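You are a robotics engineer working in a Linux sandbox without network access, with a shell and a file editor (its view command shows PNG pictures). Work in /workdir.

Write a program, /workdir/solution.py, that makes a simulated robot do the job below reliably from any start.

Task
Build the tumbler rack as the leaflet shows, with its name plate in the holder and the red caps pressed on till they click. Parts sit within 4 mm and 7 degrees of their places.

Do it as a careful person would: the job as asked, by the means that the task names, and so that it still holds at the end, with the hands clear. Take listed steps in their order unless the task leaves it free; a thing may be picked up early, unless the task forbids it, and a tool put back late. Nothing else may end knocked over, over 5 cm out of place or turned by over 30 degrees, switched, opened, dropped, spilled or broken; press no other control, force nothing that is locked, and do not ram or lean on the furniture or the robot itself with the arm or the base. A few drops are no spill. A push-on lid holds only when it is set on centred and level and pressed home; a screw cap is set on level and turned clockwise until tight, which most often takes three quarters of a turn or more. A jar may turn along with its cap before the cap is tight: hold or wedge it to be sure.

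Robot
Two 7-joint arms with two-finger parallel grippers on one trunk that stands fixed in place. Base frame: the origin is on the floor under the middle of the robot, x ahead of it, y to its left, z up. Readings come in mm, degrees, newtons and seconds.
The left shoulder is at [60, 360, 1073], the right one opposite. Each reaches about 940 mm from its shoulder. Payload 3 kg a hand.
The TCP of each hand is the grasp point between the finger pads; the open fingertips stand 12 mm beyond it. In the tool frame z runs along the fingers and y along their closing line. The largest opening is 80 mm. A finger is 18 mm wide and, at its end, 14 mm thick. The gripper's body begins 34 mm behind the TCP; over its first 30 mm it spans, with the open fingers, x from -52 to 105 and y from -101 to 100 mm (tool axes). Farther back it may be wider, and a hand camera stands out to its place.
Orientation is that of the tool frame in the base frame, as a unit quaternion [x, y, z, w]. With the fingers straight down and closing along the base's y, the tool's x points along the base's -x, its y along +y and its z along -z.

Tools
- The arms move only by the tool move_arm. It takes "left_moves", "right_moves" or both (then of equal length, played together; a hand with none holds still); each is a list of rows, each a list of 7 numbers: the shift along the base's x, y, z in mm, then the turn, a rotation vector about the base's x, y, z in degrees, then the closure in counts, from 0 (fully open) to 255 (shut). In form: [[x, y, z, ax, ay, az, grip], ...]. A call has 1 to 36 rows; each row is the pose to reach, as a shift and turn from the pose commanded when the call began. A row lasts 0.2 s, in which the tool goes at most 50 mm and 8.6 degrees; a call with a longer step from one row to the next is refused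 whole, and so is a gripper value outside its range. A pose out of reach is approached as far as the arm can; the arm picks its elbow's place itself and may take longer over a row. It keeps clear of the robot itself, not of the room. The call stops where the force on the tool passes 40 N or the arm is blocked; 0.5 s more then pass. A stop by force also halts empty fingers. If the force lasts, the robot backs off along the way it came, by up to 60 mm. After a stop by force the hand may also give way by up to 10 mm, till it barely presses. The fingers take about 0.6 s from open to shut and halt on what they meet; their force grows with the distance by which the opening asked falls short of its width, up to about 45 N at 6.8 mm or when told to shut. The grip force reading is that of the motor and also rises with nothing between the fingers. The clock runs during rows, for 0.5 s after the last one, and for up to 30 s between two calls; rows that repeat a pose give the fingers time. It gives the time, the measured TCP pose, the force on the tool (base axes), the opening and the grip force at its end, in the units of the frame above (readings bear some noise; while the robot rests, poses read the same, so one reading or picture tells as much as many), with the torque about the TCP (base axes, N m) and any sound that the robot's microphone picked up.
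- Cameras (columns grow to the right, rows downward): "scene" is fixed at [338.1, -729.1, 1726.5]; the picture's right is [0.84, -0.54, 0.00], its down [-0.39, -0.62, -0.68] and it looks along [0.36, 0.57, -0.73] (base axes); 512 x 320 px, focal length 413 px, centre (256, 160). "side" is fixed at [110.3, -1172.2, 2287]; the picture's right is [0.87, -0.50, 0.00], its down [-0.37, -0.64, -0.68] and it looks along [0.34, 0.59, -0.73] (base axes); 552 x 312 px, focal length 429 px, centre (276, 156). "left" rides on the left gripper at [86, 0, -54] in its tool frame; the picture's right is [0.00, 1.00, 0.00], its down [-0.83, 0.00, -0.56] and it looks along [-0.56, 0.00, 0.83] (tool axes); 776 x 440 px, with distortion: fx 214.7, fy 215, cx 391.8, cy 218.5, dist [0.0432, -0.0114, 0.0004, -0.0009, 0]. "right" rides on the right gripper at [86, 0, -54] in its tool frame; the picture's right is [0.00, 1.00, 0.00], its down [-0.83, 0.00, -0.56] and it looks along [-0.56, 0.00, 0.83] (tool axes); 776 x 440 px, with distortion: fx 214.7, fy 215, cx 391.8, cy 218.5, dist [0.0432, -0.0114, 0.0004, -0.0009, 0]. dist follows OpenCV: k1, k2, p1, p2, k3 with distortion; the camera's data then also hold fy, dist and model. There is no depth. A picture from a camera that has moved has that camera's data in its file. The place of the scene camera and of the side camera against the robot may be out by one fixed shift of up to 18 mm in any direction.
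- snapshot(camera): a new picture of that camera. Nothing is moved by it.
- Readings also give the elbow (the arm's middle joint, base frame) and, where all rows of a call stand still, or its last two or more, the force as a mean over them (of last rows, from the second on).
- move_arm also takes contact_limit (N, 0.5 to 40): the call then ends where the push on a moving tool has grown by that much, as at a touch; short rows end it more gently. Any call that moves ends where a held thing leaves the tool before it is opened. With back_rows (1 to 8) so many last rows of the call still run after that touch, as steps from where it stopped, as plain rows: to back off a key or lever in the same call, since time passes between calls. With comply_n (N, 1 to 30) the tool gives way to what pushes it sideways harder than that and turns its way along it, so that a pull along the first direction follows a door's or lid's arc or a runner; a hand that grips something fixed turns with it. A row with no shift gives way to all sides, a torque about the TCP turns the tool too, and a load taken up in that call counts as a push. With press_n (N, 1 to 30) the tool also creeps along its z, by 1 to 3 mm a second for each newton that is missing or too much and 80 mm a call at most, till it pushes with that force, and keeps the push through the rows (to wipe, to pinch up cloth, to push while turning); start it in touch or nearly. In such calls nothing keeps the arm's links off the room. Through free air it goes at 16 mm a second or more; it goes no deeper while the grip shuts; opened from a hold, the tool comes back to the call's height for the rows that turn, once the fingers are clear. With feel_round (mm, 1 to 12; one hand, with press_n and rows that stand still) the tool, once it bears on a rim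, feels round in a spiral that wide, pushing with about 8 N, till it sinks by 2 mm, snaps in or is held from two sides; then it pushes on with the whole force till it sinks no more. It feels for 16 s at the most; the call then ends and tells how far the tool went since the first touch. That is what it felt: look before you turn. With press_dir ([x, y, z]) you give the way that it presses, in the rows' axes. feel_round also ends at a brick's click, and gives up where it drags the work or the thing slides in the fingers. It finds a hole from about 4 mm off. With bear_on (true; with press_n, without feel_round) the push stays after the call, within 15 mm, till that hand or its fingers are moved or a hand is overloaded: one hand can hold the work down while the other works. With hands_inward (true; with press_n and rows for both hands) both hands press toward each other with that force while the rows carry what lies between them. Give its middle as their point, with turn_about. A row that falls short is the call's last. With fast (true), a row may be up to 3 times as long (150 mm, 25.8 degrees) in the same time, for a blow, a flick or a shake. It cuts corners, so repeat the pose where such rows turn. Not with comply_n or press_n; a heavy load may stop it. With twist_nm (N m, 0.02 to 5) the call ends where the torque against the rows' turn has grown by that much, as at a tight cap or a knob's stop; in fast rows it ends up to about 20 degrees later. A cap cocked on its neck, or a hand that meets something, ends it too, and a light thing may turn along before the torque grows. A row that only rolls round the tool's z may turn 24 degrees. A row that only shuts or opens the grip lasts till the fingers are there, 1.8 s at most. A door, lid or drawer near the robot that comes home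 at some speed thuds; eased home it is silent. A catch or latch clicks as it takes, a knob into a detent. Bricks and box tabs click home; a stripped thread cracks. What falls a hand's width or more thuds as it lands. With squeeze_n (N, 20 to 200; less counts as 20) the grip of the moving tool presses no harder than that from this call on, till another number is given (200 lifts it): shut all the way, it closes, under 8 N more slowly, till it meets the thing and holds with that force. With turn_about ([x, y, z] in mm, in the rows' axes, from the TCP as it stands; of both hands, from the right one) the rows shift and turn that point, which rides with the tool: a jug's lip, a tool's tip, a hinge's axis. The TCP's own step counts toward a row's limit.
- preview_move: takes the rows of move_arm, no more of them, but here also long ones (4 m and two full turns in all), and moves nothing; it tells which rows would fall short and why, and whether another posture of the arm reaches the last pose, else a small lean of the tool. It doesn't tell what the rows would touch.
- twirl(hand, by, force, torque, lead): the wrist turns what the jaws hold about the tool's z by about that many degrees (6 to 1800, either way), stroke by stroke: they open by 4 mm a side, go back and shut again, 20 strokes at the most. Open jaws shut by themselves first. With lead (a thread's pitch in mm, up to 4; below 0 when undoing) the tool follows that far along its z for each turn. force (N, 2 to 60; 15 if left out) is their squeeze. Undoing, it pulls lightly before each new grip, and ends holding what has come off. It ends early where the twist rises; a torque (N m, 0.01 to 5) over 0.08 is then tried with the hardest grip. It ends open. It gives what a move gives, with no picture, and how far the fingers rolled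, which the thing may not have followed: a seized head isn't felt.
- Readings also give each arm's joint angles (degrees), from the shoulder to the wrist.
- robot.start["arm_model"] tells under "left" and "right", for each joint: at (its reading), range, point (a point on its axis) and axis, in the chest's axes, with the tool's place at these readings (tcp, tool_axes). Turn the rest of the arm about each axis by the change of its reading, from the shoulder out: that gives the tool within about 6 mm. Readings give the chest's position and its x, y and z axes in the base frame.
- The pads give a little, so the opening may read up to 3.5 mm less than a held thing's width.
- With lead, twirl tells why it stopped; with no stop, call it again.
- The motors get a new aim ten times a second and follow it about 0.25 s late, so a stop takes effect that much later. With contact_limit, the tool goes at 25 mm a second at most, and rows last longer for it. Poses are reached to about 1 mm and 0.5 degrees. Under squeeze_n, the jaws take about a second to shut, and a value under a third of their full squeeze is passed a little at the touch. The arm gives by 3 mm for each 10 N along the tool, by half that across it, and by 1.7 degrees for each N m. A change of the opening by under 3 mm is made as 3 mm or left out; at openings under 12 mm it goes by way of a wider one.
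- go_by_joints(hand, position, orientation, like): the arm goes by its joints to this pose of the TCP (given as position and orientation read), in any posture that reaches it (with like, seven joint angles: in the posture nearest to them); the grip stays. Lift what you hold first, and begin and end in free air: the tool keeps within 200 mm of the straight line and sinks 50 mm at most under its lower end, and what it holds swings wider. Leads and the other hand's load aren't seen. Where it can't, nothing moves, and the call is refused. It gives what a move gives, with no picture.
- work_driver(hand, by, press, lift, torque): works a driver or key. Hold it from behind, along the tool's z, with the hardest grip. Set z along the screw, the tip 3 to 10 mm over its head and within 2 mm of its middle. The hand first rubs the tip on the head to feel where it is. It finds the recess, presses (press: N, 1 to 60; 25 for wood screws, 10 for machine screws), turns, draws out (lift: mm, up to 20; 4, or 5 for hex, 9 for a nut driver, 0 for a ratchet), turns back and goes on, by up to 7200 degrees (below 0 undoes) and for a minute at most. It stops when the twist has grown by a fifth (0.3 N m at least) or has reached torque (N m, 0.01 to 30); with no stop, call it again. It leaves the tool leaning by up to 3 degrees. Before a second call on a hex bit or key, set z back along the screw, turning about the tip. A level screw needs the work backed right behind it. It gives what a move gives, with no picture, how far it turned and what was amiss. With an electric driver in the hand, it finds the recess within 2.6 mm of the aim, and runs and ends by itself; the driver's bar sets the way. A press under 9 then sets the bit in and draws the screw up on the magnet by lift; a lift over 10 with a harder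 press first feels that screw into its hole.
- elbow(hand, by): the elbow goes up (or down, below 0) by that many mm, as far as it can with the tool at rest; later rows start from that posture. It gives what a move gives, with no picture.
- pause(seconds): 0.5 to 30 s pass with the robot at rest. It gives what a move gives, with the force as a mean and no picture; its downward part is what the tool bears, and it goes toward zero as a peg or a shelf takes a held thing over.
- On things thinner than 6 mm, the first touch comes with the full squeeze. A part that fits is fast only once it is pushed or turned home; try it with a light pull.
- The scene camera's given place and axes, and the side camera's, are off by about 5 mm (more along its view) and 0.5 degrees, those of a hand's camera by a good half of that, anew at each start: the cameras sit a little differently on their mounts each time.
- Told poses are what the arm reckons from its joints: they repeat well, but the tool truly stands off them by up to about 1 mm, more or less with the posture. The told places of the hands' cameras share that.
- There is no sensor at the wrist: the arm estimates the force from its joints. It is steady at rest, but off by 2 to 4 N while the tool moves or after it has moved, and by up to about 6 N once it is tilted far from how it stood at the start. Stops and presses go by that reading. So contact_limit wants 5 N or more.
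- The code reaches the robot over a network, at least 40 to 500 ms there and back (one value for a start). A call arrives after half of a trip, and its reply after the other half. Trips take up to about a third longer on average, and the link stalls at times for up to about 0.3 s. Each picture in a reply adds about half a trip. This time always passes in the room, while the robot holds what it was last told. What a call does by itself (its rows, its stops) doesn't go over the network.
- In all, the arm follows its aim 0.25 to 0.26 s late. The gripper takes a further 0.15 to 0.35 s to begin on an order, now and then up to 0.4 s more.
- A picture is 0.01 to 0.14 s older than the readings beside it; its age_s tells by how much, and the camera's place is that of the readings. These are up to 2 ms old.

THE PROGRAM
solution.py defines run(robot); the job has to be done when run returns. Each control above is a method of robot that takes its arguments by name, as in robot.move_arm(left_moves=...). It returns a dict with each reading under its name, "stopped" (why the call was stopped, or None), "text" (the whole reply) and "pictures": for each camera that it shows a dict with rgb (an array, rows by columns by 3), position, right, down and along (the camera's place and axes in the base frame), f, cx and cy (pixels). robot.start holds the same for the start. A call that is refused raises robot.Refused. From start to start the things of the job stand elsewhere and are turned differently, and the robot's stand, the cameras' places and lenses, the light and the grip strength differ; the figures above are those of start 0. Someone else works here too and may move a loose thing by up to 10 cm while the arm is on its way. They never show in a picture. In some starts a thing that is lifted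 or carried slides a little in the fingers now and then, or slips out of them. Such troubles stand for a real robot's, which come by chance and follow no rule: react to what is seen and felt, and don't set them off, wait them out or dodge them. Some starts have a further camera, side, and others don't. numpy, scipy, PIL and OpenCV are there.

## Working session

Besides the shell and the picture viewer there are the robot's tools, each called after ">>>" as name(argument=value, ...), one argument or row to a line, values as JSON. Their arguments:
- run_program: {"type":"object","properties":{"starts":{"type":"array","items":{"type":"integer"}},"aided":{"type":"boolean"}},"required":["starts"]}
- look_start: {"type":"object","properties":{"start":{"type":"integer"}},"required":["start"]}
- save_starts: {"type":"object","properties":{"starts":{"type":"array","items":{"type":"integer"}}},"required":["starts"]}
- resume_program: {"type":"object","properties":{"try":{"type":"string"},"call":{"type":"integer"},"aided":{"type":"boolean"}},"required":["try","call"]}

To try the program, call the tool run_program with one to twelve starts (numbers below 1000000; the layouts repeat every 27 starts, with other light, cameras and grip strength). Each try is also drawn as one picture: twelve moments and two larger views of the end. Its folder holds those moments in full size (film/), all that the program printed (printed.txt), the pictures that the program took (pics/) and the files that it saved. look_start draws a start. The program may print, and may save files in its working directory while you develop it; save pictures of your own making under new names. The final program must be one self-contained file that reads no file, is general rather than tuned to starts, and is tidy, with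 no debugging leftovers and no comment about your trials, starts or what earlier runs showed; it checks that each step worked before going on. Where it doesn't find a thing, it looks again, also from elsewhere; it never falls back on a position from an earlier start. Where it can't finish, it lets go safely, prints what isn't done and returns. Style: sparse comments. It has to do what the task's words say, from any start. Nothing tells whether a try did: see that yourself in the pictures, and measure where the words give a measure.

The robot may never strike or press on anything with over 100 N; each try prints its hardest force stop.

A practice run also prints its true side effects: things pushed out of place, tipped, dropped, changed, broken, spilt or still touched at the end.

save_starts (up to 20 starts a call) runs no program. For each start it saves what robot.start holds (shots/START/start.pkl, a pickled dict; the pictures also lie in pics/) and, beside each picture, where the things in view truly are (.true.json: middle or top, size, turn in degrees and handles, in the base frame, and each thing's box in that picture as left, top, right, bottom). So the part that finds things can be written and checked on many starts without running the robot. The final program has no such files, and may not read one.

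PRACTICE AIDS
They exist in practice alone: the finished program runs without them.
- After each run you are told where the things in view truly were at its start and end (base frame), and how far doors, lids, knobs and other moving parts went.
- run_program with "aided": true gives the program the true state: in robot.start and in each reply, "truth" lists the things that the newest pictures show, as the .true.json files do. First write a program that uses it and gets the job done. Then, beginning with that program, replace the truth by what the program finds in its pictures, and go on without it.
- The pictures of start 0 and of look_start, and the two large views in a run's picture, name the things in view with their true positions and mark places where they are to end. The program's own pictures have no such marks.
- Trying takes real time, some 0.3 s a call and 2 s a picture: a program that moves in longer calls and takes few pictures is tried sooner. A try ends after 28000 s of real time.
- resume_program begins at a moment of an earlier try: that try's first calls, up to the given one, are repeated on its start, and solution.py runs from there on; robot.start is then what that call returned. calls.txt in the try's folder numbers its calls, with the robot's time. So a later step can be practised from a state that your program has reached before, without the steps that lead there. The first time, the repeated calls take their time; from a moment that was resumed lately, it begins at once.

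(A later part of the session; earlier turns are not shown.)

```bash
cd /workdir; cat src/50_arms.py src/60_scene.py
```

```text
# ---------------------------------------------------------------- arms

SHOULDER = {hand: np.array([60.0, 360.0 * side, 1073.0]) for hand, side in SIDE.items()}
FULL_STRETCH = 719.3
OPEN = 80.0


def wrist_of(hand, tool):
    axis = tool[:3, 2]
    behind = tool[:3, 3] - 207 * axis
    toward = SHOULDER[hand] - behind
    return behind + 88 * unit(toward - axis * (toward @ axis))


def spare_reach(hand, tool):
    return FULL_STRETCH - norm(wrist_of(hand, tool) - SHOULDER[hand])


def spare_roll(hand, tool):
    toward = (wrist_of(hand, tool) - tool[:3, 3]) @ tool[:3, :3]
    return 164 - abs(wrap(SIDE[hand] * np.degrees(np.arctan2(toward[1], toward[0])) + 45))


def arm_boxes(hand, tool):
    """Rough boxes round the wrist and the forearm."""
    wrist, behind = wrist_of(hand, tool), tool[:3, 3] - 207 * tool[:3, 2]
    span = SHOULDER[hand] - wrist
    elbow = wrist + 0.55 * span + Z * np.sqrt(max(0.0, 393 ** 2 - (0.55 * norm(span)) ** 2))
    boxes = []
    for a, b, half in ((behind, wrist, 46), (wrist, elbow, 50)):
        along = unit(b - a)
        across = unit(np.cross(along, Z + 1e-3))
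        boxes.append([(a + b) / 2, along, across, np.cross(along, across), [norm(b - a) / 2 + 35, half + 20, half]])
    return np.array(boxes)


def lean_and_heading(hand, tool):
    """Splits a tool's turn; the heading is counted the way round that the wrist can go."""
    lean = unit(np.cross(-Z, tool[:3, 2])) * np.degrees(np.arccos(np.clip(-tool[2, 2], -1, 1)))
    out = tool[:3, 3] - SHOULDER[hand]
    easy = np.degrees(np.arctan2(out[1], out[0])) - 45 * SIDE[hand]
    return np.r_[lean, easy + wrap(yaw_of(turn(-lean) @ tool) + 180 - easy)]


def way(hand, poses, stride=45.0, twist=8.0):
    """Evenly spaced poses along the legs between the given ones, without the first."""
    steps = []
    for a, b in zip(poses, poses[1:]):
        start, end = (np.r_[pose[:3, 3], lean_and_heading(hand, pose)] for pose in (a, b))
        change = end - start
        count = int(max(norm(change[:3]) / stride, (norm(change[3:6]) + abs(change[6])) / twist)) + 1
        for k in range(1, count + 1):
            at = start + change * k / count
            steps.append(shift(*at[:3]) @ turn(at[3:6]) @ tool_at((0, 0, 0), at[6]))
    return steps


class Arms:
    def __init__(self, robot):
        self.robot, self.reading = robot, robot.start
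        self.aim = {hand: self.tool(hand) for hand in HANDS}
        self.opening = {hand: OPEN for hand in HANDS}
        self.heard = ""

    def tool(self, hand):
        pose = shift(*self.reading[hand + "_position"])
        pose[:3, :3] = Rotation.from_quat(self.reading[hand + "_orientation"]).as_matrix()
        return pose

    def gap(self, hand):
        return self.reading[hand + "_finger_gap"]

    def force(self, hand):
        return np.array(self.reading[hand + "_force"])

    def boxes(self, hand):
        return join([placed(self.tool(hand), hand_boxes(self.gap(hand))), arm_boxes(hand, self.tool(hand))])

    def rows(self, hand, poses):
        counts = int(round(255 * (1 - self.opening[hand] / OPEN)))
        return [[*map(float, step_between(self.aim[hand], pose)), counts] for pose in poses]

    def play(self, poses, **options):
        """Runs the poses given for each hand; returns why it stopped early, or None."""
        length = max(len(p) for p in poses.values())
        poses = {hand: p + p[-1:] * (length - len(p)) for hand, p in poses.items()}
        for first in range(0, length, 36):
            batch = {hand: p[first:first + 36] for hand, p in poses.items()}
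            self.reading = self.robot.move_arm(**{h + "_moves": self.rows(h, p) for h, p in batch.items()}, **options)
            self.heard += self.reading["text"]
            stopped = self.reading["stopped"]
            LOG.move(self, batch, options)  # DEV
            for hand, p in batch.items():
                lag = step_between(p[-1], self.tool(hand))
                lost = stopped or norm(lag[:3]) > 2.5 or norm(lag[3:]) > 1.2
                self.aim[hand] = moved(p[-1], lag * (1.0 if lost else 0.3))
            if stopped:
                return stopped
        return None

    def move(self, hand, *poses, stride=45.0, **options):
        return self.play({hand: way(hand, [self.aim[hand], *poses], stride)}, **options)

    def pass_through(self, hand, poses):
        """Moves by way of the poses, halting at each so that no corner is cut."""
        legs = [way(hand, leg) for leg in zip([self.aim[hand], *poses], poses) if norm(step_between(*leg)) > 0.1]
        return self.play({hand: [pose for leg in legs for pose in leg + leg[-1:]]}) if legs else None

    def move_exactly(self, hand, *poses, **options):
        """Moves on from where the tool is read to be, which takes out its standing lag."""
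        self.aim[hand] = self.tool(hand)
        return self.move(hand, *poses, **options)

    def move_both(self, poses):
        return self.play({hand: way(hand, [self.aim[hand], *p]) for hand, p in poses.items()})

    def nudge(self, hand, step, **options):
        return self.move(hand, moved(self.aim[hand], np.asarray(step, float)), **options)

    def grip(self, hand, opening):
        self.opening[hand] = float(np.clip(opening, 0, OPEN))
        self.play({hand: [self.aim[hand]]})

    def can_follow(self, hand, poses):
        steps = way(hand, [self.aim[hand], *poses], 250, 40)
        try:
            return "short" not in self.robot.preview_move(**{hand + "_moves": self.rows(hand, steps)})["text"]
        except self.robot.Refused:
            return False


# ---------------------------------------------------------------- what is where

class Part:
    def __init__(self, shape, pose):
        self.shape, self.pose = shape, pose

    @property
    def boxes(self):
        return placed(self.pose, self.shape.boxes)

    @property
    def middle(self):
        return apply(self.pose, self.shape.middle)


class Seat(Part):
    """A part's place in the floor's frame; depth is the way from its first touch to home."""

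    def __init__(self, shape, depth, x, y, z, yaw=0.0):
        super().__init__(shape, upright(x, y, z, yaw))
        self.depth, self.filled = depth, False


def rack_seats():
    foot = FLOOR_TOP - TENON
    return ([Seat(PLATE, FLOOR_TOP, -142, 0, 0, 90)]
            + [Seat(POST, TENON, x, y, foot) for x, y in square(POST_PITCH)]
            + [Seat(WALL, 80, x, y, FLOOR_TOP, 90 * bool(x)) for x, y in fourfold([(POST_PITCH, 0)])]
            + [Seat(LOWER, 79, x, 0, FLOOR_TOP, 90) for x in (-NOTCH, NOTCH)]
            + [Seat(UPPER, 79, 0, y, FLOOR_TOP) for y in (-NOTCH, NOTCH)]
            + [Seat(CAP, PEG_TOP - POST_TOP, x, y, foot + POST_TOP) for x, y in square(POST_PITCH)])


# What stands on the mats, in a mat's frame, and the furniture, from the table's front right corner.
PANEL_SLOTS = [shift(0, 31 * (k - 3.5), MAT_TOP) for k in range(8)]
PLATE_SLOT = upright(-90, 0, MAT_TOP, 90)
NESTS = join([box(77, 103, y - 13, y + 13, 0, 26.5) for y in (-93, -31, 31, 93)] + [box(-98, -82, -26, 26, 0, 22)])
FURNITURE = join([box(275, 600, -200, 23, 0, 86), box(330, 560, -200, -60, 0, 180), box(30, 520, 1010, 1250, 0, 50),
                  placed(shift(x=412) @ turn(Y * 30), box(0, 10, 280, 800, 0, 330))])


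class Scene:
    def __init__(self, arms):
        self.arms = arms
        self.mounts = dict.fromkeys(HANDS, MOUNT)
        self.seats, self.loose, self.mats = rack_seats(), [], {}
        self.floor = self.corner = None
        self.ground = self.fixtures = NO_BOXES

    def look(self, hand):
        picture = self.arms.robot.snapshot(camera=hand)["pictures"][hand]
        tool = self.arms.tool(hand)
        fingers = placed(tool, grown(hand_boxes(self.arms.gap(hand) + 4)[:10], 2))
        view = View(picture, tool @ self.mounts[hand], join([fingers, self.arms.boxes(OTHER[hand])]))
        view.hand, view.tool = hand, tool
        LOG.view(view, self)  # DEV
        return view

    def level(self, point):
        on_mat = any((abs(apply(inv(mat), point)[:2]) < MAT.high[:2]).all() for mat in self.mats.values())
        on_floor = abs(apply(inv(self.floor), point)[:2]).max() < FLOOR.high[0]
        return TABLE + (FLOOR_TOP if on_floor else MAT_TOP * on_mat)

    def rack(self, without=None):
        """The floor with the parts that sit on it."""
        parts = [seat for seat in self.seats if seat.filled and seat is not without]
        return Shape("rack", "tan", [FLOOR.edges, HOLDER.edges] + [placed_edges(p.pose, p.shape.edges) for p in parts],
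                     [FLOOR.boxes] + [p.boxes for p in parts])

    def rack_boxes(self, without=None):
        return placed(self.floor, join([FLOOR.boxes] + [s.boxes for s in self.seats if s.filled and s is not without]))

    def work_place(self):
        """Where the floor is best built on: squared up, as near as it is borne, and between the mats."""
        pose = upright(0, 0, self.floor[2, 3], 90 * round(yaw_of(self.floor) / 90))
        outline = apply(pose, corners(FLOOR.boxes))
        right = apply(self.mats["right"], corners(MAT.boxes))[:, 1].max() - outline[:, 1].min() + 14
        left = apply(self.mats["left"], corners(MAT.boxes))[:, 1].min() - outline[:, 1].max() - 14
        x = self.corner[0, 3] + 12 - min(apply(pose, seat.middle)[0] for seat in self.seats)
        return shift(x, np.clip(0, right, left) if right < left else (right + left) / 2) @ pose

    def parts(self, without=None):
        seated = [Part(s.shape, self.floor @ s.pose) for s in self.seats if s.filled and s is not without]
        return [Part(FLOOR, self.floor)] + seated + [part for part in self.loose if part is not without]

    def screens(self, without=None):
        return join([self.fixtures] + [part.boxes for part in self.parts(without)])

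    def missing(self, shape):
        return (sum(seat.shape is shape and not seat.filled for seat in self.seats)
                - sum(part.shape is shape for part in self.loose))

    def map_table(self, views):
        """Finds the floor, the mats and the table's corner, and sets the cameras right by the floor."""
        fits = [(view, find_floor(view)) for view in views]
        fits = [(view, fit.pose) for view, fit in fits if fit.score > 0.68 and fit.count > 300]
        if any(sum(view.hand == hand for view, _ in fits) < 2 for hand in HANDS):
            raise Setback("the rack floor is not found")
        fits = [(view, pose @ turn(Z * 90 * round(wrap(yaw_of(fits[0][1]) - yaw_of(pose)) / 90))) for view, pose in fits]
        sides = [turn(Z * yaw) for yaw in (0, 90, 180, 270)]
        scores = [sum(Fit(HOLDER, pose @ side, [view], (0.5, 0.5, 0.5, 0.1, 0.1, 0.1), reaches=(2,)).score ** 2
                      for view, pose in fits) for side in sides]
        LOG('holder', np.array(scores))  # DEV
        side = sides[int(np.argmax(scores))]
        self.mounts, self.floor, misfit = calibrate([(v.hand, v.tool, inv(v.camera) @ pose @ side) for v, pose in fits])
        if misfit > 6 or max(scores) < 1.3 * sorted(scores)[-2]:
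            raise Setback("the pictures of the rack floor do not agree")
        for view in views:
            view.camera = view.tool @ self.mounts[view.hand]
        for hand, side in SIDE.items():
            fit = find_mat(views, sorted((0, 640 * side)), placed(self.floor, FLOOR.boxes))
            LOG('mat', fit.pose, fit.score)  # DEV
            if fit.score < 0.3:
                raise Setback(f"the {hand} mat is not found")
            self.mats[hand] = fit.pose
        self.corner = shift(*find_table_corner(views, self.mats["right"][1, 3] - [400, 140]), TABLE)
        self.ground = join([placed(self.corner, box(0, 800, 0, 1250, -60, 0))]
                           + [placed(mat, MAT.boxes) for mat in self.mats.values()])
        self.fixtures = join([placed(self.mats["right"], NESTS), placed(self.corner, FURNITURE)])

    def accept(self, shape, fit, views):
        screens = self.screens()
        good = (fit.score > 0.5 and fit.count > 20 and coloured(shape, fit.pose, views, screens) > 0.55
                and clearance(placed(fit.pose, shape.boxes), join(p.boxes for p in self.parts())) > -3)
        LOG('  found' if good else '  not', shape.name, fit.pose, fit.score, fit.count, coloured(shape, fit.pose, views, screens))  # DEV
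        if good:
            self.loose.append(Part(shape, fit.pose))
        return good

    def find_in_stands(self, views):
        slots = [self.mats["left"] @ slot for slot in PANEL_SLOTS]
        for slot in slots:
            others = join(placed(other, WALL.boxes) for other in slots if other is not slot)
            shape = max(PANELS, key=lambda s: coloured(s, slot, views["left"], others))
            if self.missing(shape) > 0:
                fit = polished(shape, lambda pose: Fit(shape, pose, views["left"], (4, 3, 1, 1, 0.5, 2), others, (3, 2)),
                               [slot], (0, 1))
                self.accept(shape, fit, views["left"])
        if self.missing(PLATE) > 0:
            guesses = [self.mats["right"] @ PLATE_SLOT @ shift(y=y) for y in (-3, 0, 3)]
            self.accept(PLATE, fit_loose(PLATE, guesses, views["right"], self.screens(), self.level), views["right"])

    def find_scattered(self, shape, views):
        low, high = apply(self.corner, [(0, 0, 0), (450, 1100, MAT_TOP)])
        while self.missing(shape) > 0:
            same = join(part.boxes for part in self.parts() if part.shape.colour == shape.colour)
            screens = self.screens()
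            images = [evidence(view, shape.colour, same, screens) for view in views]
            poses = [pose for votes, pose in likely_poses(shape, views, images, low, high, 4) if votes > 0.3
                     and not inside(apply(pose, [shape.middle]), self.fixtures)[0]][:5]
            fits = sorted((best_fit(Fit(shape, guess, views, (4, 4, 4, 4, 4, 8), screens, (4, 2))
                                    for guess in variants(shape, pose, self.level)) for pose in poses),
                          key=lambda fit: -fit.score)
            if not any(self.accept(shape, fit_loose(shape, [f.pose], views, screens, self.level), views) for f in fits):
                return

    def register(self, view, point, screens=NO_BOXES, without=None):
        """The floor's pose as this picture has it, most exact near the point."""
        rack = self.rack(without)
        screens = join([screens] + [part.boxes for part in self.loose])

        def fit_from(pose):
            return Fit(rack, pose, [view], (3, 3, 1.5, 0.2, 0.2, 1), screens, frame=shift(*point))

        fit = fit_from(self.floor)
        if fit.score < 0.6:
            found = find_floor(view, rack, yaw_of(self.floor)).pose
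            fit = polished(rack, fit_from, [fit.pose, upright(*found[:2, 3], TABLE, yaw_of(found))], (0, 1, 5))
        LOG('  register', view.hand, fit.score, fit.count, step_between(self.floor, fit.pose))  # DEV
        if fit.score < 0.5:
            raise Setback("the rack is not seen")
        at = apply(inv(fit.pose), point)
        self.floor = upright(*point[:2], TABLE, yaw_of(fit.pose)) @ shift(*-at[:2])
        return fit.pose

    def confirm(self, view, wanted):
        """Measures the wanted part anew and forgets it, or those near it, if they are no longer there."""
        gone = []
        for part in [p for p in self.loose if norm(p.middle - wanted.middle) < 200]:
            screens = self.screens(part)
            lean = 0.7 if norm(step_between(part.pose, rested(part.shape, part.pose, self.level))) < 4 else 4

            def fit_from(pose):
                return Fit(part.shape, pose, [view], (2.5, 2.5, 1, lean, lean, 4), screens, frame=shift(*part.middle))

            fit = best_fit(fit_from(shift(*off) @ part.pose) for off in [(0, 0), *(circle(3, 4) if part is wanted else [])])
            there = fit.score > 0.45 and coloured(part.shape, fit.pose, [view], screens) > 0.5
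            if part is wanted or not there: LOG('  confirm', part is wanted, part.shape.name, fit.score, fit.count, coloured(part.shape, fit.pose, [view], screens), step_between(part.pose, fit.pose))  # DEV
            if not there and (part is wanted or fit.count > 0.2 * len(part.shape.edges)):
                gone.append(part)
            elif part is wanted:
                part.pose = fit.pose
        self.loose = [part for part in self.loose if part not in gone]
        if gone:
            raise Setback(f"a {gone[0].shape.name} is no longer where it was")

    def inspect(self, views, seat):
        """The part as it sits at a seat, and by how much it is out of place; None if there is none."""
        shape, screens = seat.shape, self.screens(seat)
        home = self.floor @ seat.pose
        fit = polished(shape, lambda pose: Fit(shape, pose, views, (1, 1, 3, 2, 2, 2), screens, (4, 2), pose),
                       [shift(z=z) @ home for z in np.arange(0, seat.depth + 5, 5)], (2, 3, 4))
        off = step_between(home @ shift(*shape.middle), fit.pose @ shift(*shape.middle))
        LOG('  inspect', shape.name, fit.score, fit.count, coloured(shape, fit.pose, views, screens), off)  # DEV
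        if fit.score > 0.45 and coloured(shape, fit.pose, views, screens) > 0.5:
            return Part(shape, fit.pose), norm(off[:3]) + np.radians(tilt_of(fit.pose)) * shape.high[0]
        return None, np.inf
```

```bash
cd /workdir; cat src/70_plan.py src/80_build.py
```

```text
# ---------------------------------------------------------------- planning

Grasp = collections.namedtuple("Grasp", "pose width opening cost")
Plan = collections.namedtuple("Plan", "cost hand part grasp seat target")
LIFTS = (0, 12, 30, 55)


@functools.cache
def grasps(shape):
    """Ways to hold a shape: tool poses in its frame. A negative pitch has the camera on top."""
    if shape is POST:
        holds = ((82, 0, 22, 0), (82, 0, 12, 1), (91, 0, 9, 3), (80, 5, 16, 2))  # height, set back, play, cost
        skews = ((0, 28, 0), (45, 39.6, 3), (25, 37.2, 6), (65, 37.2, 6))  # heading, width, cost
        return [Grasp(tool_at((0, 0, z), side + skew, pitch) @ shift(z=-back), width, width + play,
                      cost + extra + abs(pitch) / 30 + (pitch < 0))
                for side in range(0, 360, 90) for pitch in range(-70, 71, 10)
                for z, back, play, cost in holds for skew, width, extra in skews]
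    if shape is CAP:
        return [Grasp(tool_at((0, 0, 15 * np.cos(np.radians(abs(pitch) - 36.9)) + rise), heading, pitch), 34, opening,
                      abs(pitch) / 15 + (pitch < 0) + rise / 2 + (opening < 50))
                for heading in range(0, 360, 15) for pitch in (0, 10, 20, 28, -20, -30, -35, -40, -45, -52)
                for rise, opening in ((1.8, 52), (1.8, 42), (3.5, 44))]
    if shape is PLATE:
        return [Grasp(tool_at((0, 0, 42), heading, pitch), width, width + 16, abs(pitch) / 12 + width / 30)
                for heading, width in ((0, 5), (90, 60), (180, 5), (270, 60)) for pitch in range(-40, 41, 10)]
    return [Grasp(tool_at((x, 0, shape.high[2] - 7), heading, pitch), 2 * shape.high[1], 16, abs(pitch) / 12 + abs(x) / 25)
            for x in (0, -20, 20, -60, 60) for heading in (0, 180) for pitch in range(-40, 41, 10)]


def ways_round(shape):
    return [turn(Z * yaw) for yaw in range(0, 360, shape.period or 15)]


def strain(hand, tool):
    """What a tool pose costs the arm; infinite where it is out of reach."""
    reach = spare_reach(hand, tool)
    if reach < 5 or tool[2, 2] > -0.15 or reach > 400:
        return np.inf
    roll = spare_roll(hand, tool)
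    return 25 / (reach + 3) + 25 / roll if roll > 8 else np.inf


def swept(tool, gap, lifts=LIFTS):
    return join(placed(shift(z=lift) @ tool, hand_boxes(gap)) for lift in lifts)


class Planner:
    """Chooses a hand, a part and a grasp that serve both where the part lies and where it goes."""

    def __init__(self, scene):
        self.scene = scene

    def crowding(self, boxes, without):
        scene = self.scene
        if clearance(boxes, join([scene.ground, scene.rack_boxes(without)]), 2) < 0.3:
            return np.inf
        room = clearance(boxes, join([scene.fixtures] + [p.boxes for p in scene.loose if p is not without]), 12)
        return (12 - room) ** 2 / 30 if room > 0.5 else np.inf

    def direct(self, part, goals, without=None):
        """Plans that take the part straight to one of the (seat, pose) goals, cheapest first."""
        without = without or part
        queue, order = [], itertools.count()
        for hand, grasp in itertools.product(HANDS, grasps(part.shape)):
            queue.append((grasp.cost + strain(hand, part.pose @ grasp.pose), next(order), hand, grasp, None, False))
        heapq.heapify(queue)
        while queue:
            cost, _, hand, grasp, goal, checked = heapq.heappop(queue)
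            if cost == np.inf:
                return
            if checked:
                yield Plan(cost, hand, part, grasp, *goal)
            elif goal:
                cost += self.crowding(swept(goal[1] @ grasp.pose, grasp.width + 14), without)
                heapq.heappush(queue, (cost, next(order), hand, grasp, goal, True))
            else:
                cost += self.crowding(swept(part.pose @ grasp.pose, grasp.opening), without)
                for (seat, pose), way_round in itertools.product(goals if cost < np.inf else [], ways_round(part.shape)):
                    target = pose @ way_round
                    extra = strain(hand, target @ grasp.pose) + abs(wrap(yaw_of(target) - yaw_of(part.pose))) / 200
                    heapq.heappush(queue, (cost + extra, next(order), hand, grasp, (seat, target), False))

    def spots(self, part):
        """Free places to set a part down, so that it can be taken anew."""
        scene, shape = self.scene, part.shape
        if shape is PLATE:
            return [scene.mats["right"] @ PLATE_SLOT]
        others = scene.screens(part)
        if shape in PANELS:
            slots = [scene.mats["left"] @ slot for slot in PANEL_SLOTS]
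            return [slot for slot in slots if clearance(placed(slot, shape.boxes), others) > 15]
        spots = [upright(scene.corner[0, 3] + 45, scene.floor[1, 3] + y * side, TABLE, yaw)
                 for y in (190, 240, 290) for side in (1, -1) for yaw in ((0, 30, 60) if shape is POST else (0,))]
        return [spot for spot in spots if clearance(placed(spot, shape.boxes), others) > 25]

    def staged(self, part, goals):
        """Plans that set the part down where some hand can take it on to a goal."""
        for spot in self.spots(part):
            first = next(self.direct(part, [(None, spot)]), None)
            second = first and next(self.direct(Part(part.shape, spot), goals, part), None)
            if second:
                yield first._replace(cost=first.cost + second.cost + 3)

    def plans(self, shape):
        scene = self.scene
        parts = [part for part in scene.loose if part.shape is shape]
        home = SHOULDER["left" if shape in PANELS else "right"]
        seats = sorted((s for s in scene.seats if s.shape is shape and not s.filled),
                       key=lambda seat: -norm(apply(scene.floor, seat.middle) - home))
        for seat in seats:
            goals = [(seat, scene.floor @ seat.pose)]
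            plans = [plan for part in parts for plan in itertools.islice(self.direct(part, goals), 4)]
            if min((plan.cost for plan in plans), default=np.inf) > 7:
                plans += [plan for part in parts for plan in self.staged(part, goals)]
            yield from sorted(plans, key=lambda plan: plan.cost)


# ---------------------------------------------------------------- the job

PARK = {hand: tool_at((540, 430 * side, 1010)) for hand, side in SIDE.items()}
STEPS = (PLATE, POST, WALL, LOWER, UPPER, CAP)
HOVER = 12.0


def raised(pose, by):
    return shift(z=by) @ pose


class Builder:
    def __init__(self, robot):
        self.arms = Arms(robot)
        self.scene = Scene(self.arms)
        self.planner = Planner(self.scene)
        self.held = dict.fromkeys(HANDS)  # the part in each hand, posed in the tool's frame

    # Getting about

    def body(self, hand):
        held = self.held[hand]
        gap = max(self.arms.gap(hand), self.arms.opening[hand])
        return join([hand_boxes(round(gap)), box(-9, 9, -gap / 2, gap / 2, -34, 12), held.boxes if held else NO_BOXES])

    def route(self, hand, goal):
        """The lowest clear way to a pose, and the room that hand and arm take along it."""
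        start, body = self.arms.aim[hand], self.body(hand)
        obstacles = join([self.scene.ground, self.scene.screens()])
        near = norm(step_between(start, goal)) < 15
        for height in np.arange(min(start[2, 3], goal[2, 3]), 1100, 15):
            up, over = (raised(pose, max(0, height - pose[2, 3])) for pose in (start, goal))
            crossing = [up] + way(hand, [up, over], 15, 6)
            if near or clearance(join(placed(pose, body) for pose in crossing), obstacles, 25) > 20:
                break
        poses = way(hand, [start, up, over, goal])
        return [up, over, goal], join([placed(p, body) for p in poses] + [arm_boxes(hand, p) for p in poses])

    def travel(self, hand, goal):
        poses, room = self.route(hand, goal)
        other = OTHER[hand]
        if clearance(room, self.arms.boxes(other)) < 25:
            self.check(other, self.arms.pass_through(other, self.route(other, PARK[other])[0]))
        self.check(hand, self.arms.pass_through(hand, poses))

    def check(self, hand, stopped=None):
        held = self.held[hand]
        if held and self.arms.gap(hand) < 2:
            self.held[hand] = None
            raise Setback(f"a {held.shape.name} slipped out")
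        if stopped:
            raise Setback(f"the {hand} arm was stopped")

    def watch(self, hand, point):
        """A picture by this hand of the point, from the side of what the other hand holds."""
        arms = self.arms
        other = OTHER[hand]
        closing = arms.tool(other)[:3, 1]
        busy = join([arms.boxes(other), placed(arms.tool(other), self.body(other))])
        things = self.scene.screens()
        choices = []
        for heading, distance, height in itertools.product(range(-135, 136, 15), (190, 230, 280), (50, 90, 140)):
            ahead = turn(Z * heading)[:3, 0]
            tool = tool_at(point - distance * ahead + height * Z, heading, 30)
            cost = (strain(hand, tool) - 5 * abs(ahead @ closing) + (distance + height) / 50
                    + norm(step_between(arms.aim[hand], tool)) / 300)
            choices.append((cost, tool))
        for cost, tool in sorted(choices, key=lambda choice: choice[0]):
            room = join([placed(tool, hand_boxes(OPEN)), arm_boxes(hand, tool)])
            if cost < np.inf and min(clearance(room, busy), clearance(room, things)) > 35:
                poses, room = self.route(hand, tool)
                if clearance(room, busy) > 25 and arms.can_follow(hand, poses):
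                    arms.opening[hand] = OPEN
                    self.check(hand, arms.pass_through(hand, poses))
                    return [self.scene.look(hand)]
        return []

    # Looking round

    def look_from(self, poses):
        for hand in poses:
            self.arms.opening[hand] = OPEN
        if len(poses) == 2:
            self.check("right", self.arms.move_both({hand: [pose, pose] for hand, pose in poses.items()}))
        else:
            self.travel(*next(iter(poses.items())))
        return [self.scene.look(hand) for hand in poses]

    def survey(self, attempt):
        scene, views = self.scene, []
        for x, y, heading in ((620, 180, 20), (750, 240, 95)):
            views += self.look_from({hand: tool_at((x - 30 * attempt, y * side, 985 + 15 * attempt), -heading * side)
                                     for hand, side in SIDE.items()})
        views += self.look_from({"right": tool_at((770, -480, 995), 25), "left": tool_at((740, 390, 985), 0)})
        scene.map_table(views)
        by_hand = {hand: [view for view in views if view.hand == hand] for hand in HANDS}
        scene.find_in_stands(by_hand)
        by_hand["right"] += self.look_from({"right": tool_at(apply(scene.mats["right"], (35, 0, 245)), -10)})
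        for shape in (POST, CAP):
            scene.find_scattered(shape, by_hand["right"])

    def seek(self, shape):
        """Looks over the table from place after place until the parts of this shape are found."""
        scene, views = self.scene, []
        for hand in ("left", "right") if shape in PANELS else HANDS:
            mat = scene.mats[hand]
            for x, y, heading in ((10, -130, 25), (10, 130, -25), (-150, 0, 0)):
                views += self.look_from({hand: tool_at(apply(mat, (x, y, 250)), heading)})
                for kind in (POST, CAP) if len(views) > 1 else ():
                    scene.find_scattered(kind, views)
                if len(views) > 1 and not scene.missing(shape):
                    return

    def draw_floor_near(self):
        """Slides the floor under the fingertips to where both arms reach all of it."""
        scene, arms = self.scene, self.arms
        for _ in range(4):
            goal = scene.work_place()
            off = step_between(scene.floor, goal)
            LOG('floor off', off)  # DEV
            if -8 < off[0] < 4 and abs(off[1]) < 12 and abs(off[5]) < 2.5:
                return
            hand = "left" if scene.floor[1, 3] > -30 else "right"
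            spot = inv(goal) @ tool_at(goal[:3, 3] + [-2 * GRID, 0, FLOOR_TOP + 12])
            arms.opening[hand] = 4 * GRID - 10
            self.travel(hand, raised(scene.floor @ spot, 110))
            scene.register(scene.look(hand), scene.floor[:3, 3])
            self.travel(hand, raised(scene.floor @ spot, 8))
            arms.move(hand, raised(scene.floor @ spot, -2), contact_limit=6)
            arms.move(hand, raised(goal @ spot, -2), stride=7, press_n=10)
            arms.move_exactly(hand, raised(arms.tool(hand), 110))
            scene.floor = goal
            scene.register(scene.look(hand), scene.floor[:3, 3])

    # Handling the parts

    def choose(self, shape):
        for plan in itertools.islice(self.planner.plans(shape), 12):
            pick, place = plan.part.pose @ plan.grasp.pose, plan.target @ plan.grasp.pose
            LOG('PLAN', shape.name, plan.hand, plan.cost, 'from', plan.part.pose, 'to', plan.target, 'staged' * (not plan.seat), 'grasp', plan.grasp.pose[:3, 3], plan.grasp[1:], lean_and_heading(plan.hand, pick), lean_and_heading(plan.hand, place), spare_reach(plan.hand, pick), spare_reach(plan.hand, place))  # DEV
            if self.arms.can_follow(plan.hand, [pick, raised(pick, 100), raised(place, 100), place]):
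                return plan
        raise Setback(f"no {shape.name} can be taken")

    def take(self, plan):
        scene, arms = self.scene, self.arms
        hand, part, grasp = plan.hand, plan.part, plan.grasp
        arms.opening[hand] = grasp.opening
        self.travel(hand, raised(part.pose @ grasp.pose, LIFTS[-1]))
        scene.confirm(scene.look(hand), part)
        tool = part.pose @ grasp.pose
        above = min(corners(part.boxes)[:, 2].max() - tool[2, 3] + 20, LIFTS[-1] - 5)
        self.check(hand, arms.move(hand, raised(tool, above), stride=15))
        self.check(hand, arms.move_exactly(hand, raised(tool, above - 3), tool, contact_limit=8))
        arms.grip(hand, 0)
        if not grasp.width * 0.65 - 1 < arms.gap(hand) < grasp.width + 4:
            raise Setback(f"the fingers missed a {part.shape.name}")
        scene.loose.remove(part)
        self.held[hand] = Part(part.shape, clamped(part.shape, inv(arms.tool(hand)) @ part.pose, arms.gap(hand)))
        self.check(hand, arms.nudge(hand, Z * 28, stride=10))

    def sight(self, hand, point, watched):
        """Measures the held part against the rack, and returns the rack's pose as this hand has it."""
        scene, held, tool = self.scene, self.held[hand], self.arms.tool(hand)
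        views = self.watch(OTHER[hand], apply(tool, held.middle)) if watched else []
        views.append(scene.look(hand))
        floors = [scene.register(view, point, grown(placed(tool, held.boxes), 3)) for view in views]
        for view, floor in zip(views, floors):
            view.camera = floors[-1] @ inv(floor) @ view.camera
        fit = fit_held(held.shape, held.pose, tool, self.arms.gap(hand), views, scene.screens())
        LOG('  held', fit.score, np.array(fit.scores) * 100, fit.count, step_between(held.pose, inv(tool) @ fit.pose), fit.doubt)  # DEV
        if fit.score > 0.45:
            held.pose = inv(tool) @ fit.pose
        return floors[-1]

    def lower(self, hand, target, depth):
        """Lowers the held part towards the target; returns how far above it the part came to rest."""
        arms, held = self.arms, self.held[hand]
        goal = target @ inv(held.pose)
        self.check(hand, arms.move_exactly(hand, raised(goal, depth + 9), raised(goal, depth + 5)))
        arms.move_exactly(hand, raised(goal, depth + 2), raised(goal, -3), contact_limit=10)
        self.check(hand)
        LOG('  lowered', step_between(target, arms.tool(hand) @ held.pose))  # DEV
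        return (arms.tool(hand) @ held.pose)[2, 3] - target[2, 3]

    def press(self, hand, force):
        arms = self.arms
        arms.play({hand: [arms.aim[hand]] * 6}, press_n=force, press_dir=[0, 0, -1])

    def release(self, hand, rise=70):
        arms = self.arms
        arms.grip(hand, arms.gap(hand) + 13)
        self.held[hand] = None
        arms.move_exactly(hand, raised(arms.tool(hand), rise), stride=20)

    def insert(self, plan):
        scene, arms = self.scene, self.arms
        hand, seat = plan.hand, plan.seat
        held, place = self.held[hand], inv(scene.floor) @ plan.target
        for attempt in range(5):
            self.travel(hand, raised(scene.floor @ place, seat.depth + HOVER) @ inv(held.pose))
            target = self.sight(hand, (scene.floor @ place)[:3, 3] + Z * seat.depth, attempt or seat.shape.period == 180) @ place
            if seat.shape is CAP:
                target = target @ turn(Z * (yaw_of(arms.tool(hand) @ held.pose) - yaw_of(target)))
            arms.heard = ""
            short = self.lower(hand, target, seat.depth)
            if seat.shape is CAP:
                self.press(hand, 26)
                LOG('  pressed', step_between(target, arms.tool(hand) @ held.pose), 'click' in arms.heard)  # DEV
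                short = (arms.tool(hand) @ held.pose)[2, 3] - target[2, 3]
            if short < 3:
                break
            self.check(hand, arms.move_exactly(hand, raised(arms.tool(hand), seat.depth + HOVER - short), stride=15))
        self.release(hand)
        view = scene.look(hand)
        floor = scene.register(view, (scene.floor @ place)[:3, 3], placed(scene.floor, seat.boxes))
        view.camera = scene.floor @ inv(floor) @ view.camera
        part, off = scene.inspect([view], seat)
        seat.filled = off < 4
        if not seat.filled:
            scene.loose += [part] if part else []
            raise Setback(f"a {seat.shape.name} is not in its place")

    def set_down(self, plan):
        hand, held = plan.hand, self.held[plan.hand]
        self.travel(hand, raised(plan.target, 20 + HOVER) @ inv(held.pose))
        tool = self.arms.tool(hand)
        fit = fit_held(held.shape, held.pose, tool, self.arms.gap(hand), [self.scene.look(hand)], self.scene.screens())
        LOG('  held', fit.score, fit.count, step_between(held.pose, inv(tool) @ fit.pose), fit.doubt)  # DEV
        held.pose = inv(tool) @ fit.pose
        self.lower(hand, plan.target, 20)
        self.release(hand)
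        self.scene.loose.append(Part(held.shape, plan.target))

    def recover(self):
        for hand in HANDS:
            if self.held[hand]:
                self.arms.nudge(hand, -Z * 200, contact_limit=8)
            if self.arms.tool(hand)[2, 3] < 900 or self.held[hand]:
                self.release(hand)

    def build(self):
        scene = self.scene
        if os.path.exists('/workdir/resume.pkl') and self.arms.reading['time_s'] > 1:  # DEV
            LOG.restore(scene, pickle.load(open('/workdir/resume.pkl', 'rb')))  # DEV
        if scene.floor is None:
            self.survey(0)
            LOG.mark(scene)  # DEV
        if not any(seat.filled for seat in scene.seats):
            self.draw_floor_near()
        for shape in STEPS:
            setbacks = 0
            if shape is CAP:
                scene.loose = []
            while setbacks < 3 and any(seat.shape is shape and not seat.filled for seat in scene.seats):
                LOG.mark(scene)  # DEV
                try:
                    if scene.missing(shape):
                        self.seek(shape)
                    plan = self.choose(shape)
                    self.take(plan)
                    self.insert(plan) if plan.seat else self.set_down(plan)
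                except Setback as setback:
                    print(f"Setback: {setback}.")
                    LOG('SETBACK', setback)  # DEV
                    setbacks += 1
                    self.recover()


def run(robot):
    robot = LOG.start(robot)  # DEV
    builder = Builder(robot)
    builder.build()
    for hand in HANDS:
        builder.travel(hand, PARK[hand])
    undone = [seat.shape.name for seat in builder.scene.seats if not seat.filled]
    print("Not done: " + ", ".join(undone) if undone else "The rack is built.")
```

```bash
cd /workdir; ls runs/009_start15 | head -80 | tr '\n' ' '; echo; cut -c1-260 runs/009_start15/log.txt | head -90
```

```text
calls.txt film film.png log.txt m011.pkl m032.pkl m038.pkl m042.pkl m046.pkl m058.pkl m070.pkl m082.pkl m099.pkl m111.pkl m123.pkl m135.pkl m147.pkl m159.pkl m171.pkl m183.pkl m195.pkl m207.pkl m226.pkl m240.pkl m254.pkl pics printed.txt solution.py v002.pkl v003.pkl v005.pkl v006.pkl v008.pkl v009.pkl v011.pkl v013.pkl v018.pkl v020.pkl v025.pkl v027.pkl v032.pkl v085.pkl v093.pkl v094.pkl v099.pkl v209.pkl v211.pkl v216.pkl v222.pkl 
      #1 t1 l 4 [620. 180. 985.] [ -0.  -0. -20.] err [-0.5  0.4  0.  -0.1  0.1 -0. ] F [-0.2  0.1  2.4] gap 80.00 q [ 11  12   7 116  -2  52  -1]  
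      #1 t1 r 4 [ 620. -180.  985.] [ 0. -0. 20.] err [-0.2  0.3  0.   0.1 -0.1  0.2] F [-2.  -2.5  2.1] gap 80.00 q [ 11  12   7 116  -2  52  -1]  
      view #2 left
      view #3 right
      #4 t4 l 11 [750. 240. 985.] [ -0.   0. -95.] err [-0.2  0.   0.   0.2  0.3 -0.1] F [-0.7 -1.7  3.3] gap 80.00 q [ -1  32  13  86  -8  63 -81]  
      #4 t4 r 11 [ 750. -240.  985.] [ 0.  0. 95.] err [ 0.1 -0.1  0.1 -0.1 -0.1  0.1] F [-1.1 -1.5  0.6] gap 80.00 q [ -1  32  14  87  -8  62 -81]  
      view #5 left
      view #6 right
      #7 t8 r 13 [ 770. -480.  995.] [ 0. -0. 25.] err [ 0.5  0.3  0.2  0.2 -0.1  0.2] F [ 0.5 -1.1  3.2] gap 80.00 q [ -9  35  -1  79   1  66 -35]  
      #7 t8 l 13 [740. 390. 985.] [ 0. -0.  0.] err [0.2 0.7 0.2 0.1 0.  0.1] F [-1.5 -0.5  2.4] gap 80.00 q [ 1 28 -4 93  2 60 -4]  
      view #8 right
      view #9 left
holder [5.1 0.2 0.  0.8]
calib [  0.5  -0.7  -4.2   0.1   0.   -0.1  -3.9  -2.7   3.9   0.2   0.1  -0.  782.4  31.6 740.    3.2] 0.50
mat [768.2 344.1 740.1] yaw -4.3 tilt 0.0 0.61
mat [ 774.2 -285.   740. ] yaw 0.0 tilt 0.0 0.80
  found upper divider [760.7 235.9 747.8] yaw -4.3 tilt 0.2 0.79 763 0.95
  found upper divider [763.1 267.1 748.2] yaw -4.2 tilt 0.1 0.81 727 0.82
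  found lower divider [765.4 298.  748.2] yaw -4.3 tilt 0.1 0.82 758 0.86
  found lower divider [767.6 328.8 748.2] yaw -4.3 tilt 0.1 0.79 626 0.80
  found rack wall [769.7 359.9 748.7] yaw -4.3 tilt 0.0 0.79 564 0.68
  found rack wall [772.6 392.2 748.5] yaw -4.3 tilt 1.0 0.84 302 0.98
  found rack wall [774.8 422.1 748.4] yaw -4.3 tilt 0.2 0.74 397 0.93
  found rack wall [777.  452.9 748.4] yaw -4.4 tilt 0.2 0.75 419 0.87
  found name plate [ 684.6 -285.3  747.9] yaw 90.2 tilt 0.1 0.86 305 1.00
      #10 t17 r 6 [ 809.2 -285.   985. ] [ -0.  -0. -10.] err [ 0.   1.4  0.2 -0.2  0.2  0.1] F [-0.1 -0.8  0. ] gap 80.00 q [ 8 43 -4 67  2 70 15]  
      view #11 right
  found corner post [ 939.7 -362.2  739.7] yaw -112.6 tilt 0.0 0.92 449 0.94
  found corner post [ 864.7 -191.9  749.5] yaw 0.1 tilt 0.1 0.88 593 0.97
  found corner post [ 803.9 -431.1  739.8] yaw -116.8 tilt 0.1 0.82 541 0.99
  found corner post [ 779.9 -369.9  747.8] yaw 136.8 tilt 0.1 0.82 560 0.99
  found post cap [ 765.8 -172.9  748.1] yaw 1.2 tilt 0.1 0.94 151 0.98
  found post cap [ 774.8 -316.1  748. ] yaw -4.8 tilt 0.1 0.93 131 0.99
  found post cap [ 774.7 -253.9  748.2] yaw 5.5 tilt 0.0 0.91 152 0.99
  found post cap [ 870.4 -417.1  747.8] yaw -16.3 tilt 23.2 0.89 68 0.90
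MARK 11 48 s real
floor off [-86.4 -31.6   0.    0.    0.   -3.2]
      #12 t31 l 10 [743.2  29.4 886. ] [ 0. -0.  3.] err [-0.7 -0.4 -0.8  0.3  0.1 -0.1] F [0.3 0.5 2.2] gap 68.00 q [25 51  1 69 -2 61 30]  
      view #13 left
  register left 0.84 660 [-0.2 -0.2  0.4  0.1  0.1  0. ]
      #14 t33 l 5 [743.   29.1 784. ] [ 0. -0.  3.] err [ 0.3 -0.1  0.   0.3  0.1 -0.2] F [-0.5  1.   2.5] gap 68.00 q [25 61  1 66 -2 53 30]  
      #15 t34 l 1 [743.   29.1 774. ] [ 0. -0.  3.] err [ 0.2 -0.2  1.9 -0.   0.   0.2] F [-1.6 -1.5  4.4] gap 68.00 q [25 61  1 66 -1 52 30] {'contact_limit': 6} stopped in row 1 (left hand): the force on the tool changed by as much as was asked; the commande
      #16 t37 l 14 [656.7   0.  774. ] [-0. -0. -0.] err [ 2.2  0.1  2.1 -0.  -0.5  0. ] F [4.1 1.3 7.9] gap 68.10 q [29 49  2 89 -3 41 33] {'press_n': 10} 
      #17 t38 l 3 [658.9   0.1 886.1] [-0. -0. -0.] err [-2.3  0.4 -5.9 -0.   0.2  0. ] F [ 0.  -0.4  1.9] gap 68.00 q [29 38  2 92 -2 50 32]  
      view #18 left
  register left 0.85 642 [20.2  8.3 -0.5  0.1  0.1  2. ]
floor off [-20.2  -8.3   0.    0.    0.   -2. ]
      #19 t40 l 2 [677.    6.9 886. ] [ 0. -0.  2.] err [-0.2 -0.   0.8 -0.2  0.2 -0.1] F [-0.4 -2.   0.5] gap 68.00 q [28 40  2 87 -1 53 32]  
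      view #20 left
  register left 0.84 658 [-0.3 -0.6  0.6  0.   0.1 -0. ]
      #21 t42 l 5 [676.7   6.4 784. ] [ 0. -0.  2.] err [ 0.   0.   0.3 -0.2  0.2 -0.1] F [ 0.6 -0.9  1.9] gap 68.00 q [28 51  2 85 -2 44 33]  
      #22 t43 l 1 [676.7   6.4 774. ] [ 0. -0.  2.] err [ 0.3  0.   1.9 -0.   0.1 -0.1] F [-0.1  0.   5.3] gap 68.00 q [28 52  2 85 -2 44 33] {'contact_limit': 6} 
      #23 t44 l 4 [656.7   0.  774. ] [-0. -0. -0.] err [ 1.6 -1.1  1.8 -0.  -0.5  0. ] F [ 2.2 -1.2  9.2] gap 68.00 q [29 49  2 89 -3 41 33] {'press_n': 10} 
      #24 t46 l 3 [658.3  -1.1 885.8] [-0. -0. -0.] err [-1.4  1.5 -3.8  0.2  0.5  0. ] F [ 0.1 -1.1 -0.1] gap 68.00 q [29 38  2 91 -2 50 32]  
      view #25 left
  register left 0.85 655 [9.2 3.6 0.  0.1 0.1 1.1]
floor off [-9.2 -3.6  0.   0.   0.  -1.1]
      #26 t48 l 2 [665.9   2.9 886. ] [ 0. -0.  1.] err [-0.3 -0.4  0.2 -0.2 -0.2 -0.1] F [-1.3 -0.3  2. ] gap 68.00 q [29 39  2 90 -2 51 32]  
      view #27 left
  register left 0.83 661 [ 0.2 -0.6  0.4  0.1  0.  -0. ]
      #28 t49 l 5 [666.1   2.3 784. ] [ 0. -0.  1.] err [ 0.1 -0.3  0.3 -0.2 -0.  -0. ] F [ 0.2 -1.2  2.2] gap 68.00 q [29 49  2 88 -2 43 33]  
      #29 t50 l 1 [666.1   2.3 774. ] [ 0. -0.  1.] err [-0.2 -0.2  1.8 -0.   0.   0.1] F [-0.9  0.1  4.1] gap 68.10 q [29 50  2 87 -2 42 33] {'contact_limit': 6} 
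      #30 t51 l 2 [656.7   0.  774. ] [-0. -0. -0.] err [ 1.9 -1.2  2.1 -0.  -0.5  0.3] F [3.1 0.7 8.5] gap 68.10 q [30 50  2 89 -3 41 33] {'press_n': 10} 
      #31 t52 l 3 [658.6  -1.2 886.1] [ 0. -0.  0.] err [-2.3  1.4 -5.9 -0.   0.2  0. ] F [-0.9 -0.8  1. ] gap 68.00 q [29 38  2 92 -2 50 33]  
      view #32 left
  register left 0.85 654 [4.7 1.4 0.1 0.1 0.1 1.2]
floor off [-4.7 -1.4  0.   0.   0.  -1.2]
MARK 32 98 s real
PLAN name plate right 0.81 from [ 684.6 -285.3  747.9] yaw 90.2 tilt 0.1 to [558.7  -1.6 740. ] yaw 91.2 tilt 0.0  grasp [ 0.  0. 42.] (5, 21, 0.16666666666666666) [ 0.1 -0.1  0.  90.2] [ 0.   0.  -0.  91.2] 173.22 186.47
PLAN name plate right 1.64 from [ 684.6 -285.3  747.9] yaw 90.2 tilt 0.1 to [558.7  -1.6 740. ] yaw 91.2 tilt 0.0  grasp [ 0.  0. 42.] (5, 21, 1.0) [10.1 -0.   0.  90.2] [10.   0.2 -0.  91.2] 175.70 203.57
PLAN name plate right 1.65 from [ 684.6 -285.3  747.9] yaw 90.2 tilt 0.1 to [558.7  -1.6 740. ] yaw 91.2 tilt 0.0  grasp [ 0.  0. 42.] (5, 21, 1.0) [-9.9 -0.1  0.  90.2] [-10.   -0.2   0.   91.2] 168.08 166.10
PLAN name plate right 2.48 from [ 684.6 -285.3  747.9] yaw 90.2 tilt 0.1 to [558.7  -1.6 740. ] yaw 91.2 tilt 0.0  grasp [ 0.  0. 42.] (5, 21, 1.8333333333333335) [20.1  0.  -0.  90.2] [20.   0.4 -0.  91.2] 175.47 216.95
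SETBACK no name plate can be taken
      #37 t54 l 1 [656.3   0.2 880.2] [ 0. -0.  0.] err [ 0.2  0.2  0.8  0.   0.  -0.6] F [-1.3 -1.   1.5] gap 80.00 q [29 38  2 92 -2 50 32]  
      #38 t55 l 4 [656.5   0.4 951. ] [-0. -0. -0.] err [ 0.2 -0.7  0.  -0.  -0.  -0. ] F [ 0.6 -0.4 -0.4] gap 80.00 q [29 33  3 90 -2 57 32]  
MARK 38 105 s real
PLAN name plate right 0.81 from [ 684.6 -285.3  747.9] yaw 90.2 tilt 0.1 to [558.7  -1.6 740. ] yaw 91.2 tilt 0.0  grasp [ 0.  0. 42.] (5, 21, 0.16666666666666666) [ 0.1 -0.1  0.  90.2] [ 0.   0.  -0.  91.2] 173.22 186.47
PLAN name plate right 1.64 from [ 684.6 -285.3  747.9] yaw 90.2 tilt 0.1 to [558.7  -1.6 740. ] yaw 91.2 tilt 0.0  grasp [ 0.  0. 42.] (5, 21, 1.0) [10.1 -0.   0.  90.2] [10.   0.2 -0.  91.2] 175.70 203.57
PLAN name plate right 1.65 from [ 684.6 -285.3  747.9] yaw 90.2 tilt 0.1 to [558.7  -1.6 740. ] yaw 91.2 tilt 0.0  grasp [ 0.  0. 42.] (5, 21, 1.0) [-9.9 -0.1  0.  90.2] [-10.   -0.2   0.   91.2] 168.08 166.10
PLAN name plate right 2.48 from [ 684.6 -285.3  747.9] yaw 90.2 tilt 0.1 to [558.7  -1.6 740. ] yaw 91.2 tilt 0.0  grasp [ 0.  0. 42.] (5, 21, 1.8333333333333335) [20.1  0.  -0.  90.2] [20.   0.4 -0.  91.2] 175.47 216.95
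SETBACK no name plate can be taken
MARK 42 110 s real
PLAN name plate right 0.81 from [ 684.6 -285.3  747.9] yaw 90.2 tilt 0.1 to [558.7  -1.6 740. ] yaw 91.2 tilt 0.0  grasp [ 0.  0. 42.] (5, 21, 0.16666666666666666) [ 0.1 -0.1  0.  90.2] [ 0.   0.  -0.  91.2] 173.22 186.47
PLAN name plate right 1.64 from [ 684.6 -285.3  747.9] yaw 90.2 tilt 0.1 to [558.7  -1.6 740. ] yaw 91.2 tilt 0.0  grasp [ 0.  0. 42.] (5, 21, 1.0) [10.1 -0.   0.  90.2] [10.   0.2 -0.  91.2] 175.70 203.57
PLAN name plate right 1.65 from [ 684.6 -285.3  747.9] yaw 90.2 tilt 0.1 to [558.7  -1.6 740. ] yaw 91.2 tilt 0.0  grasp [ 0.  0. 42.] (5, 21, 1.0) [-9.9 -0.1  0.  90.2] [-10.   -0.2   0.   91.2] 168.08 166.10
PLAN name plate right 2.48 from [ 684.6 -285.3  747.9] yaw 90.2 tilt 0.1 to [558.7  -1.6 740. ] yaw 91.2 tilt 0.0  grasp [ 0.  0. 42.] (5, 21, 1.8333333333333335) [20.1  0.  -0.  90.2] [20.   0.4 -0.  91.2] 175.47 216.95
SETBACK no name plate can be taken
MARK 46 115 s real
PLAN corner post right 5.44 from [ 864.7 -191.9  749.5] yaw 0.1 tilt 0.1 to [816.2 121.9 746. ] yaw 1.2 tilt 0.0  grasp [ 0.  0. 82.] (28, 50, 1.6666666666666667) [  0.  -49.9   0.    0.1] [  1.1 -50.    0.    1.2] 86.93 6.23
PLAN corner post right 5.82 from [ 864.7 -191.9  749.5] yaw 0.1 tilt 0.1 to [816.2 121.9 746. ] yaw 1.2 tilt 0.0  grasp [ 0.  0. 82.] (28, 50, 2.0) [  0.1 -59.9   0.    0.1] [  1.3 -60.    0.    1.2] 85.85 10.86
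```

```bash
cd /workdir; head -40 runs/009_start15/calls.txt | cut -c1-300
```

```text
1 1.4 s move_arm
2 1.4 s snapshot
3 1.5 s snapshot
4 4.3 s move_arm
5 4.4 s snapshot
6 4.5 s snapshot
7 7.7 s move_arm
8 7.7 s snapshot
9 7.8 s snapshot
10 17.4 s move_arm
11 17.5 s snapshot
12 30.9 s move_arm
13 31.0 s snapshot
14 32.6 s move_arm
15 34.0 s move_arm
16 37.3 s move_arm
17 38.5 s move_arm
18 38.5 s snapshot
19 40.5 s move_arm
20 40.5 s snapshot
21 42.1 s move_arm
22 43.1 s move_arm
23 44.4 s move_arm
24 45.6 s move_arm
25 45.6 s snapshot
26 47.6 s move_arm
27 47.6 s snapshot
28 49.2 s move_arm
29 50.2 s move_arm
30 51.1 s move_arm
31 52.3 s move_arm
32 52.4 s snapshot
33 52.5 s preview_move
34 52.5 s preview_move
35 52.6 s preview_move
36 52.6 s preview_move
37 53.8 s move_arm
38 55.2 s move_arm
39 55.2 s preview_move
40 55.3 s preview_move
```

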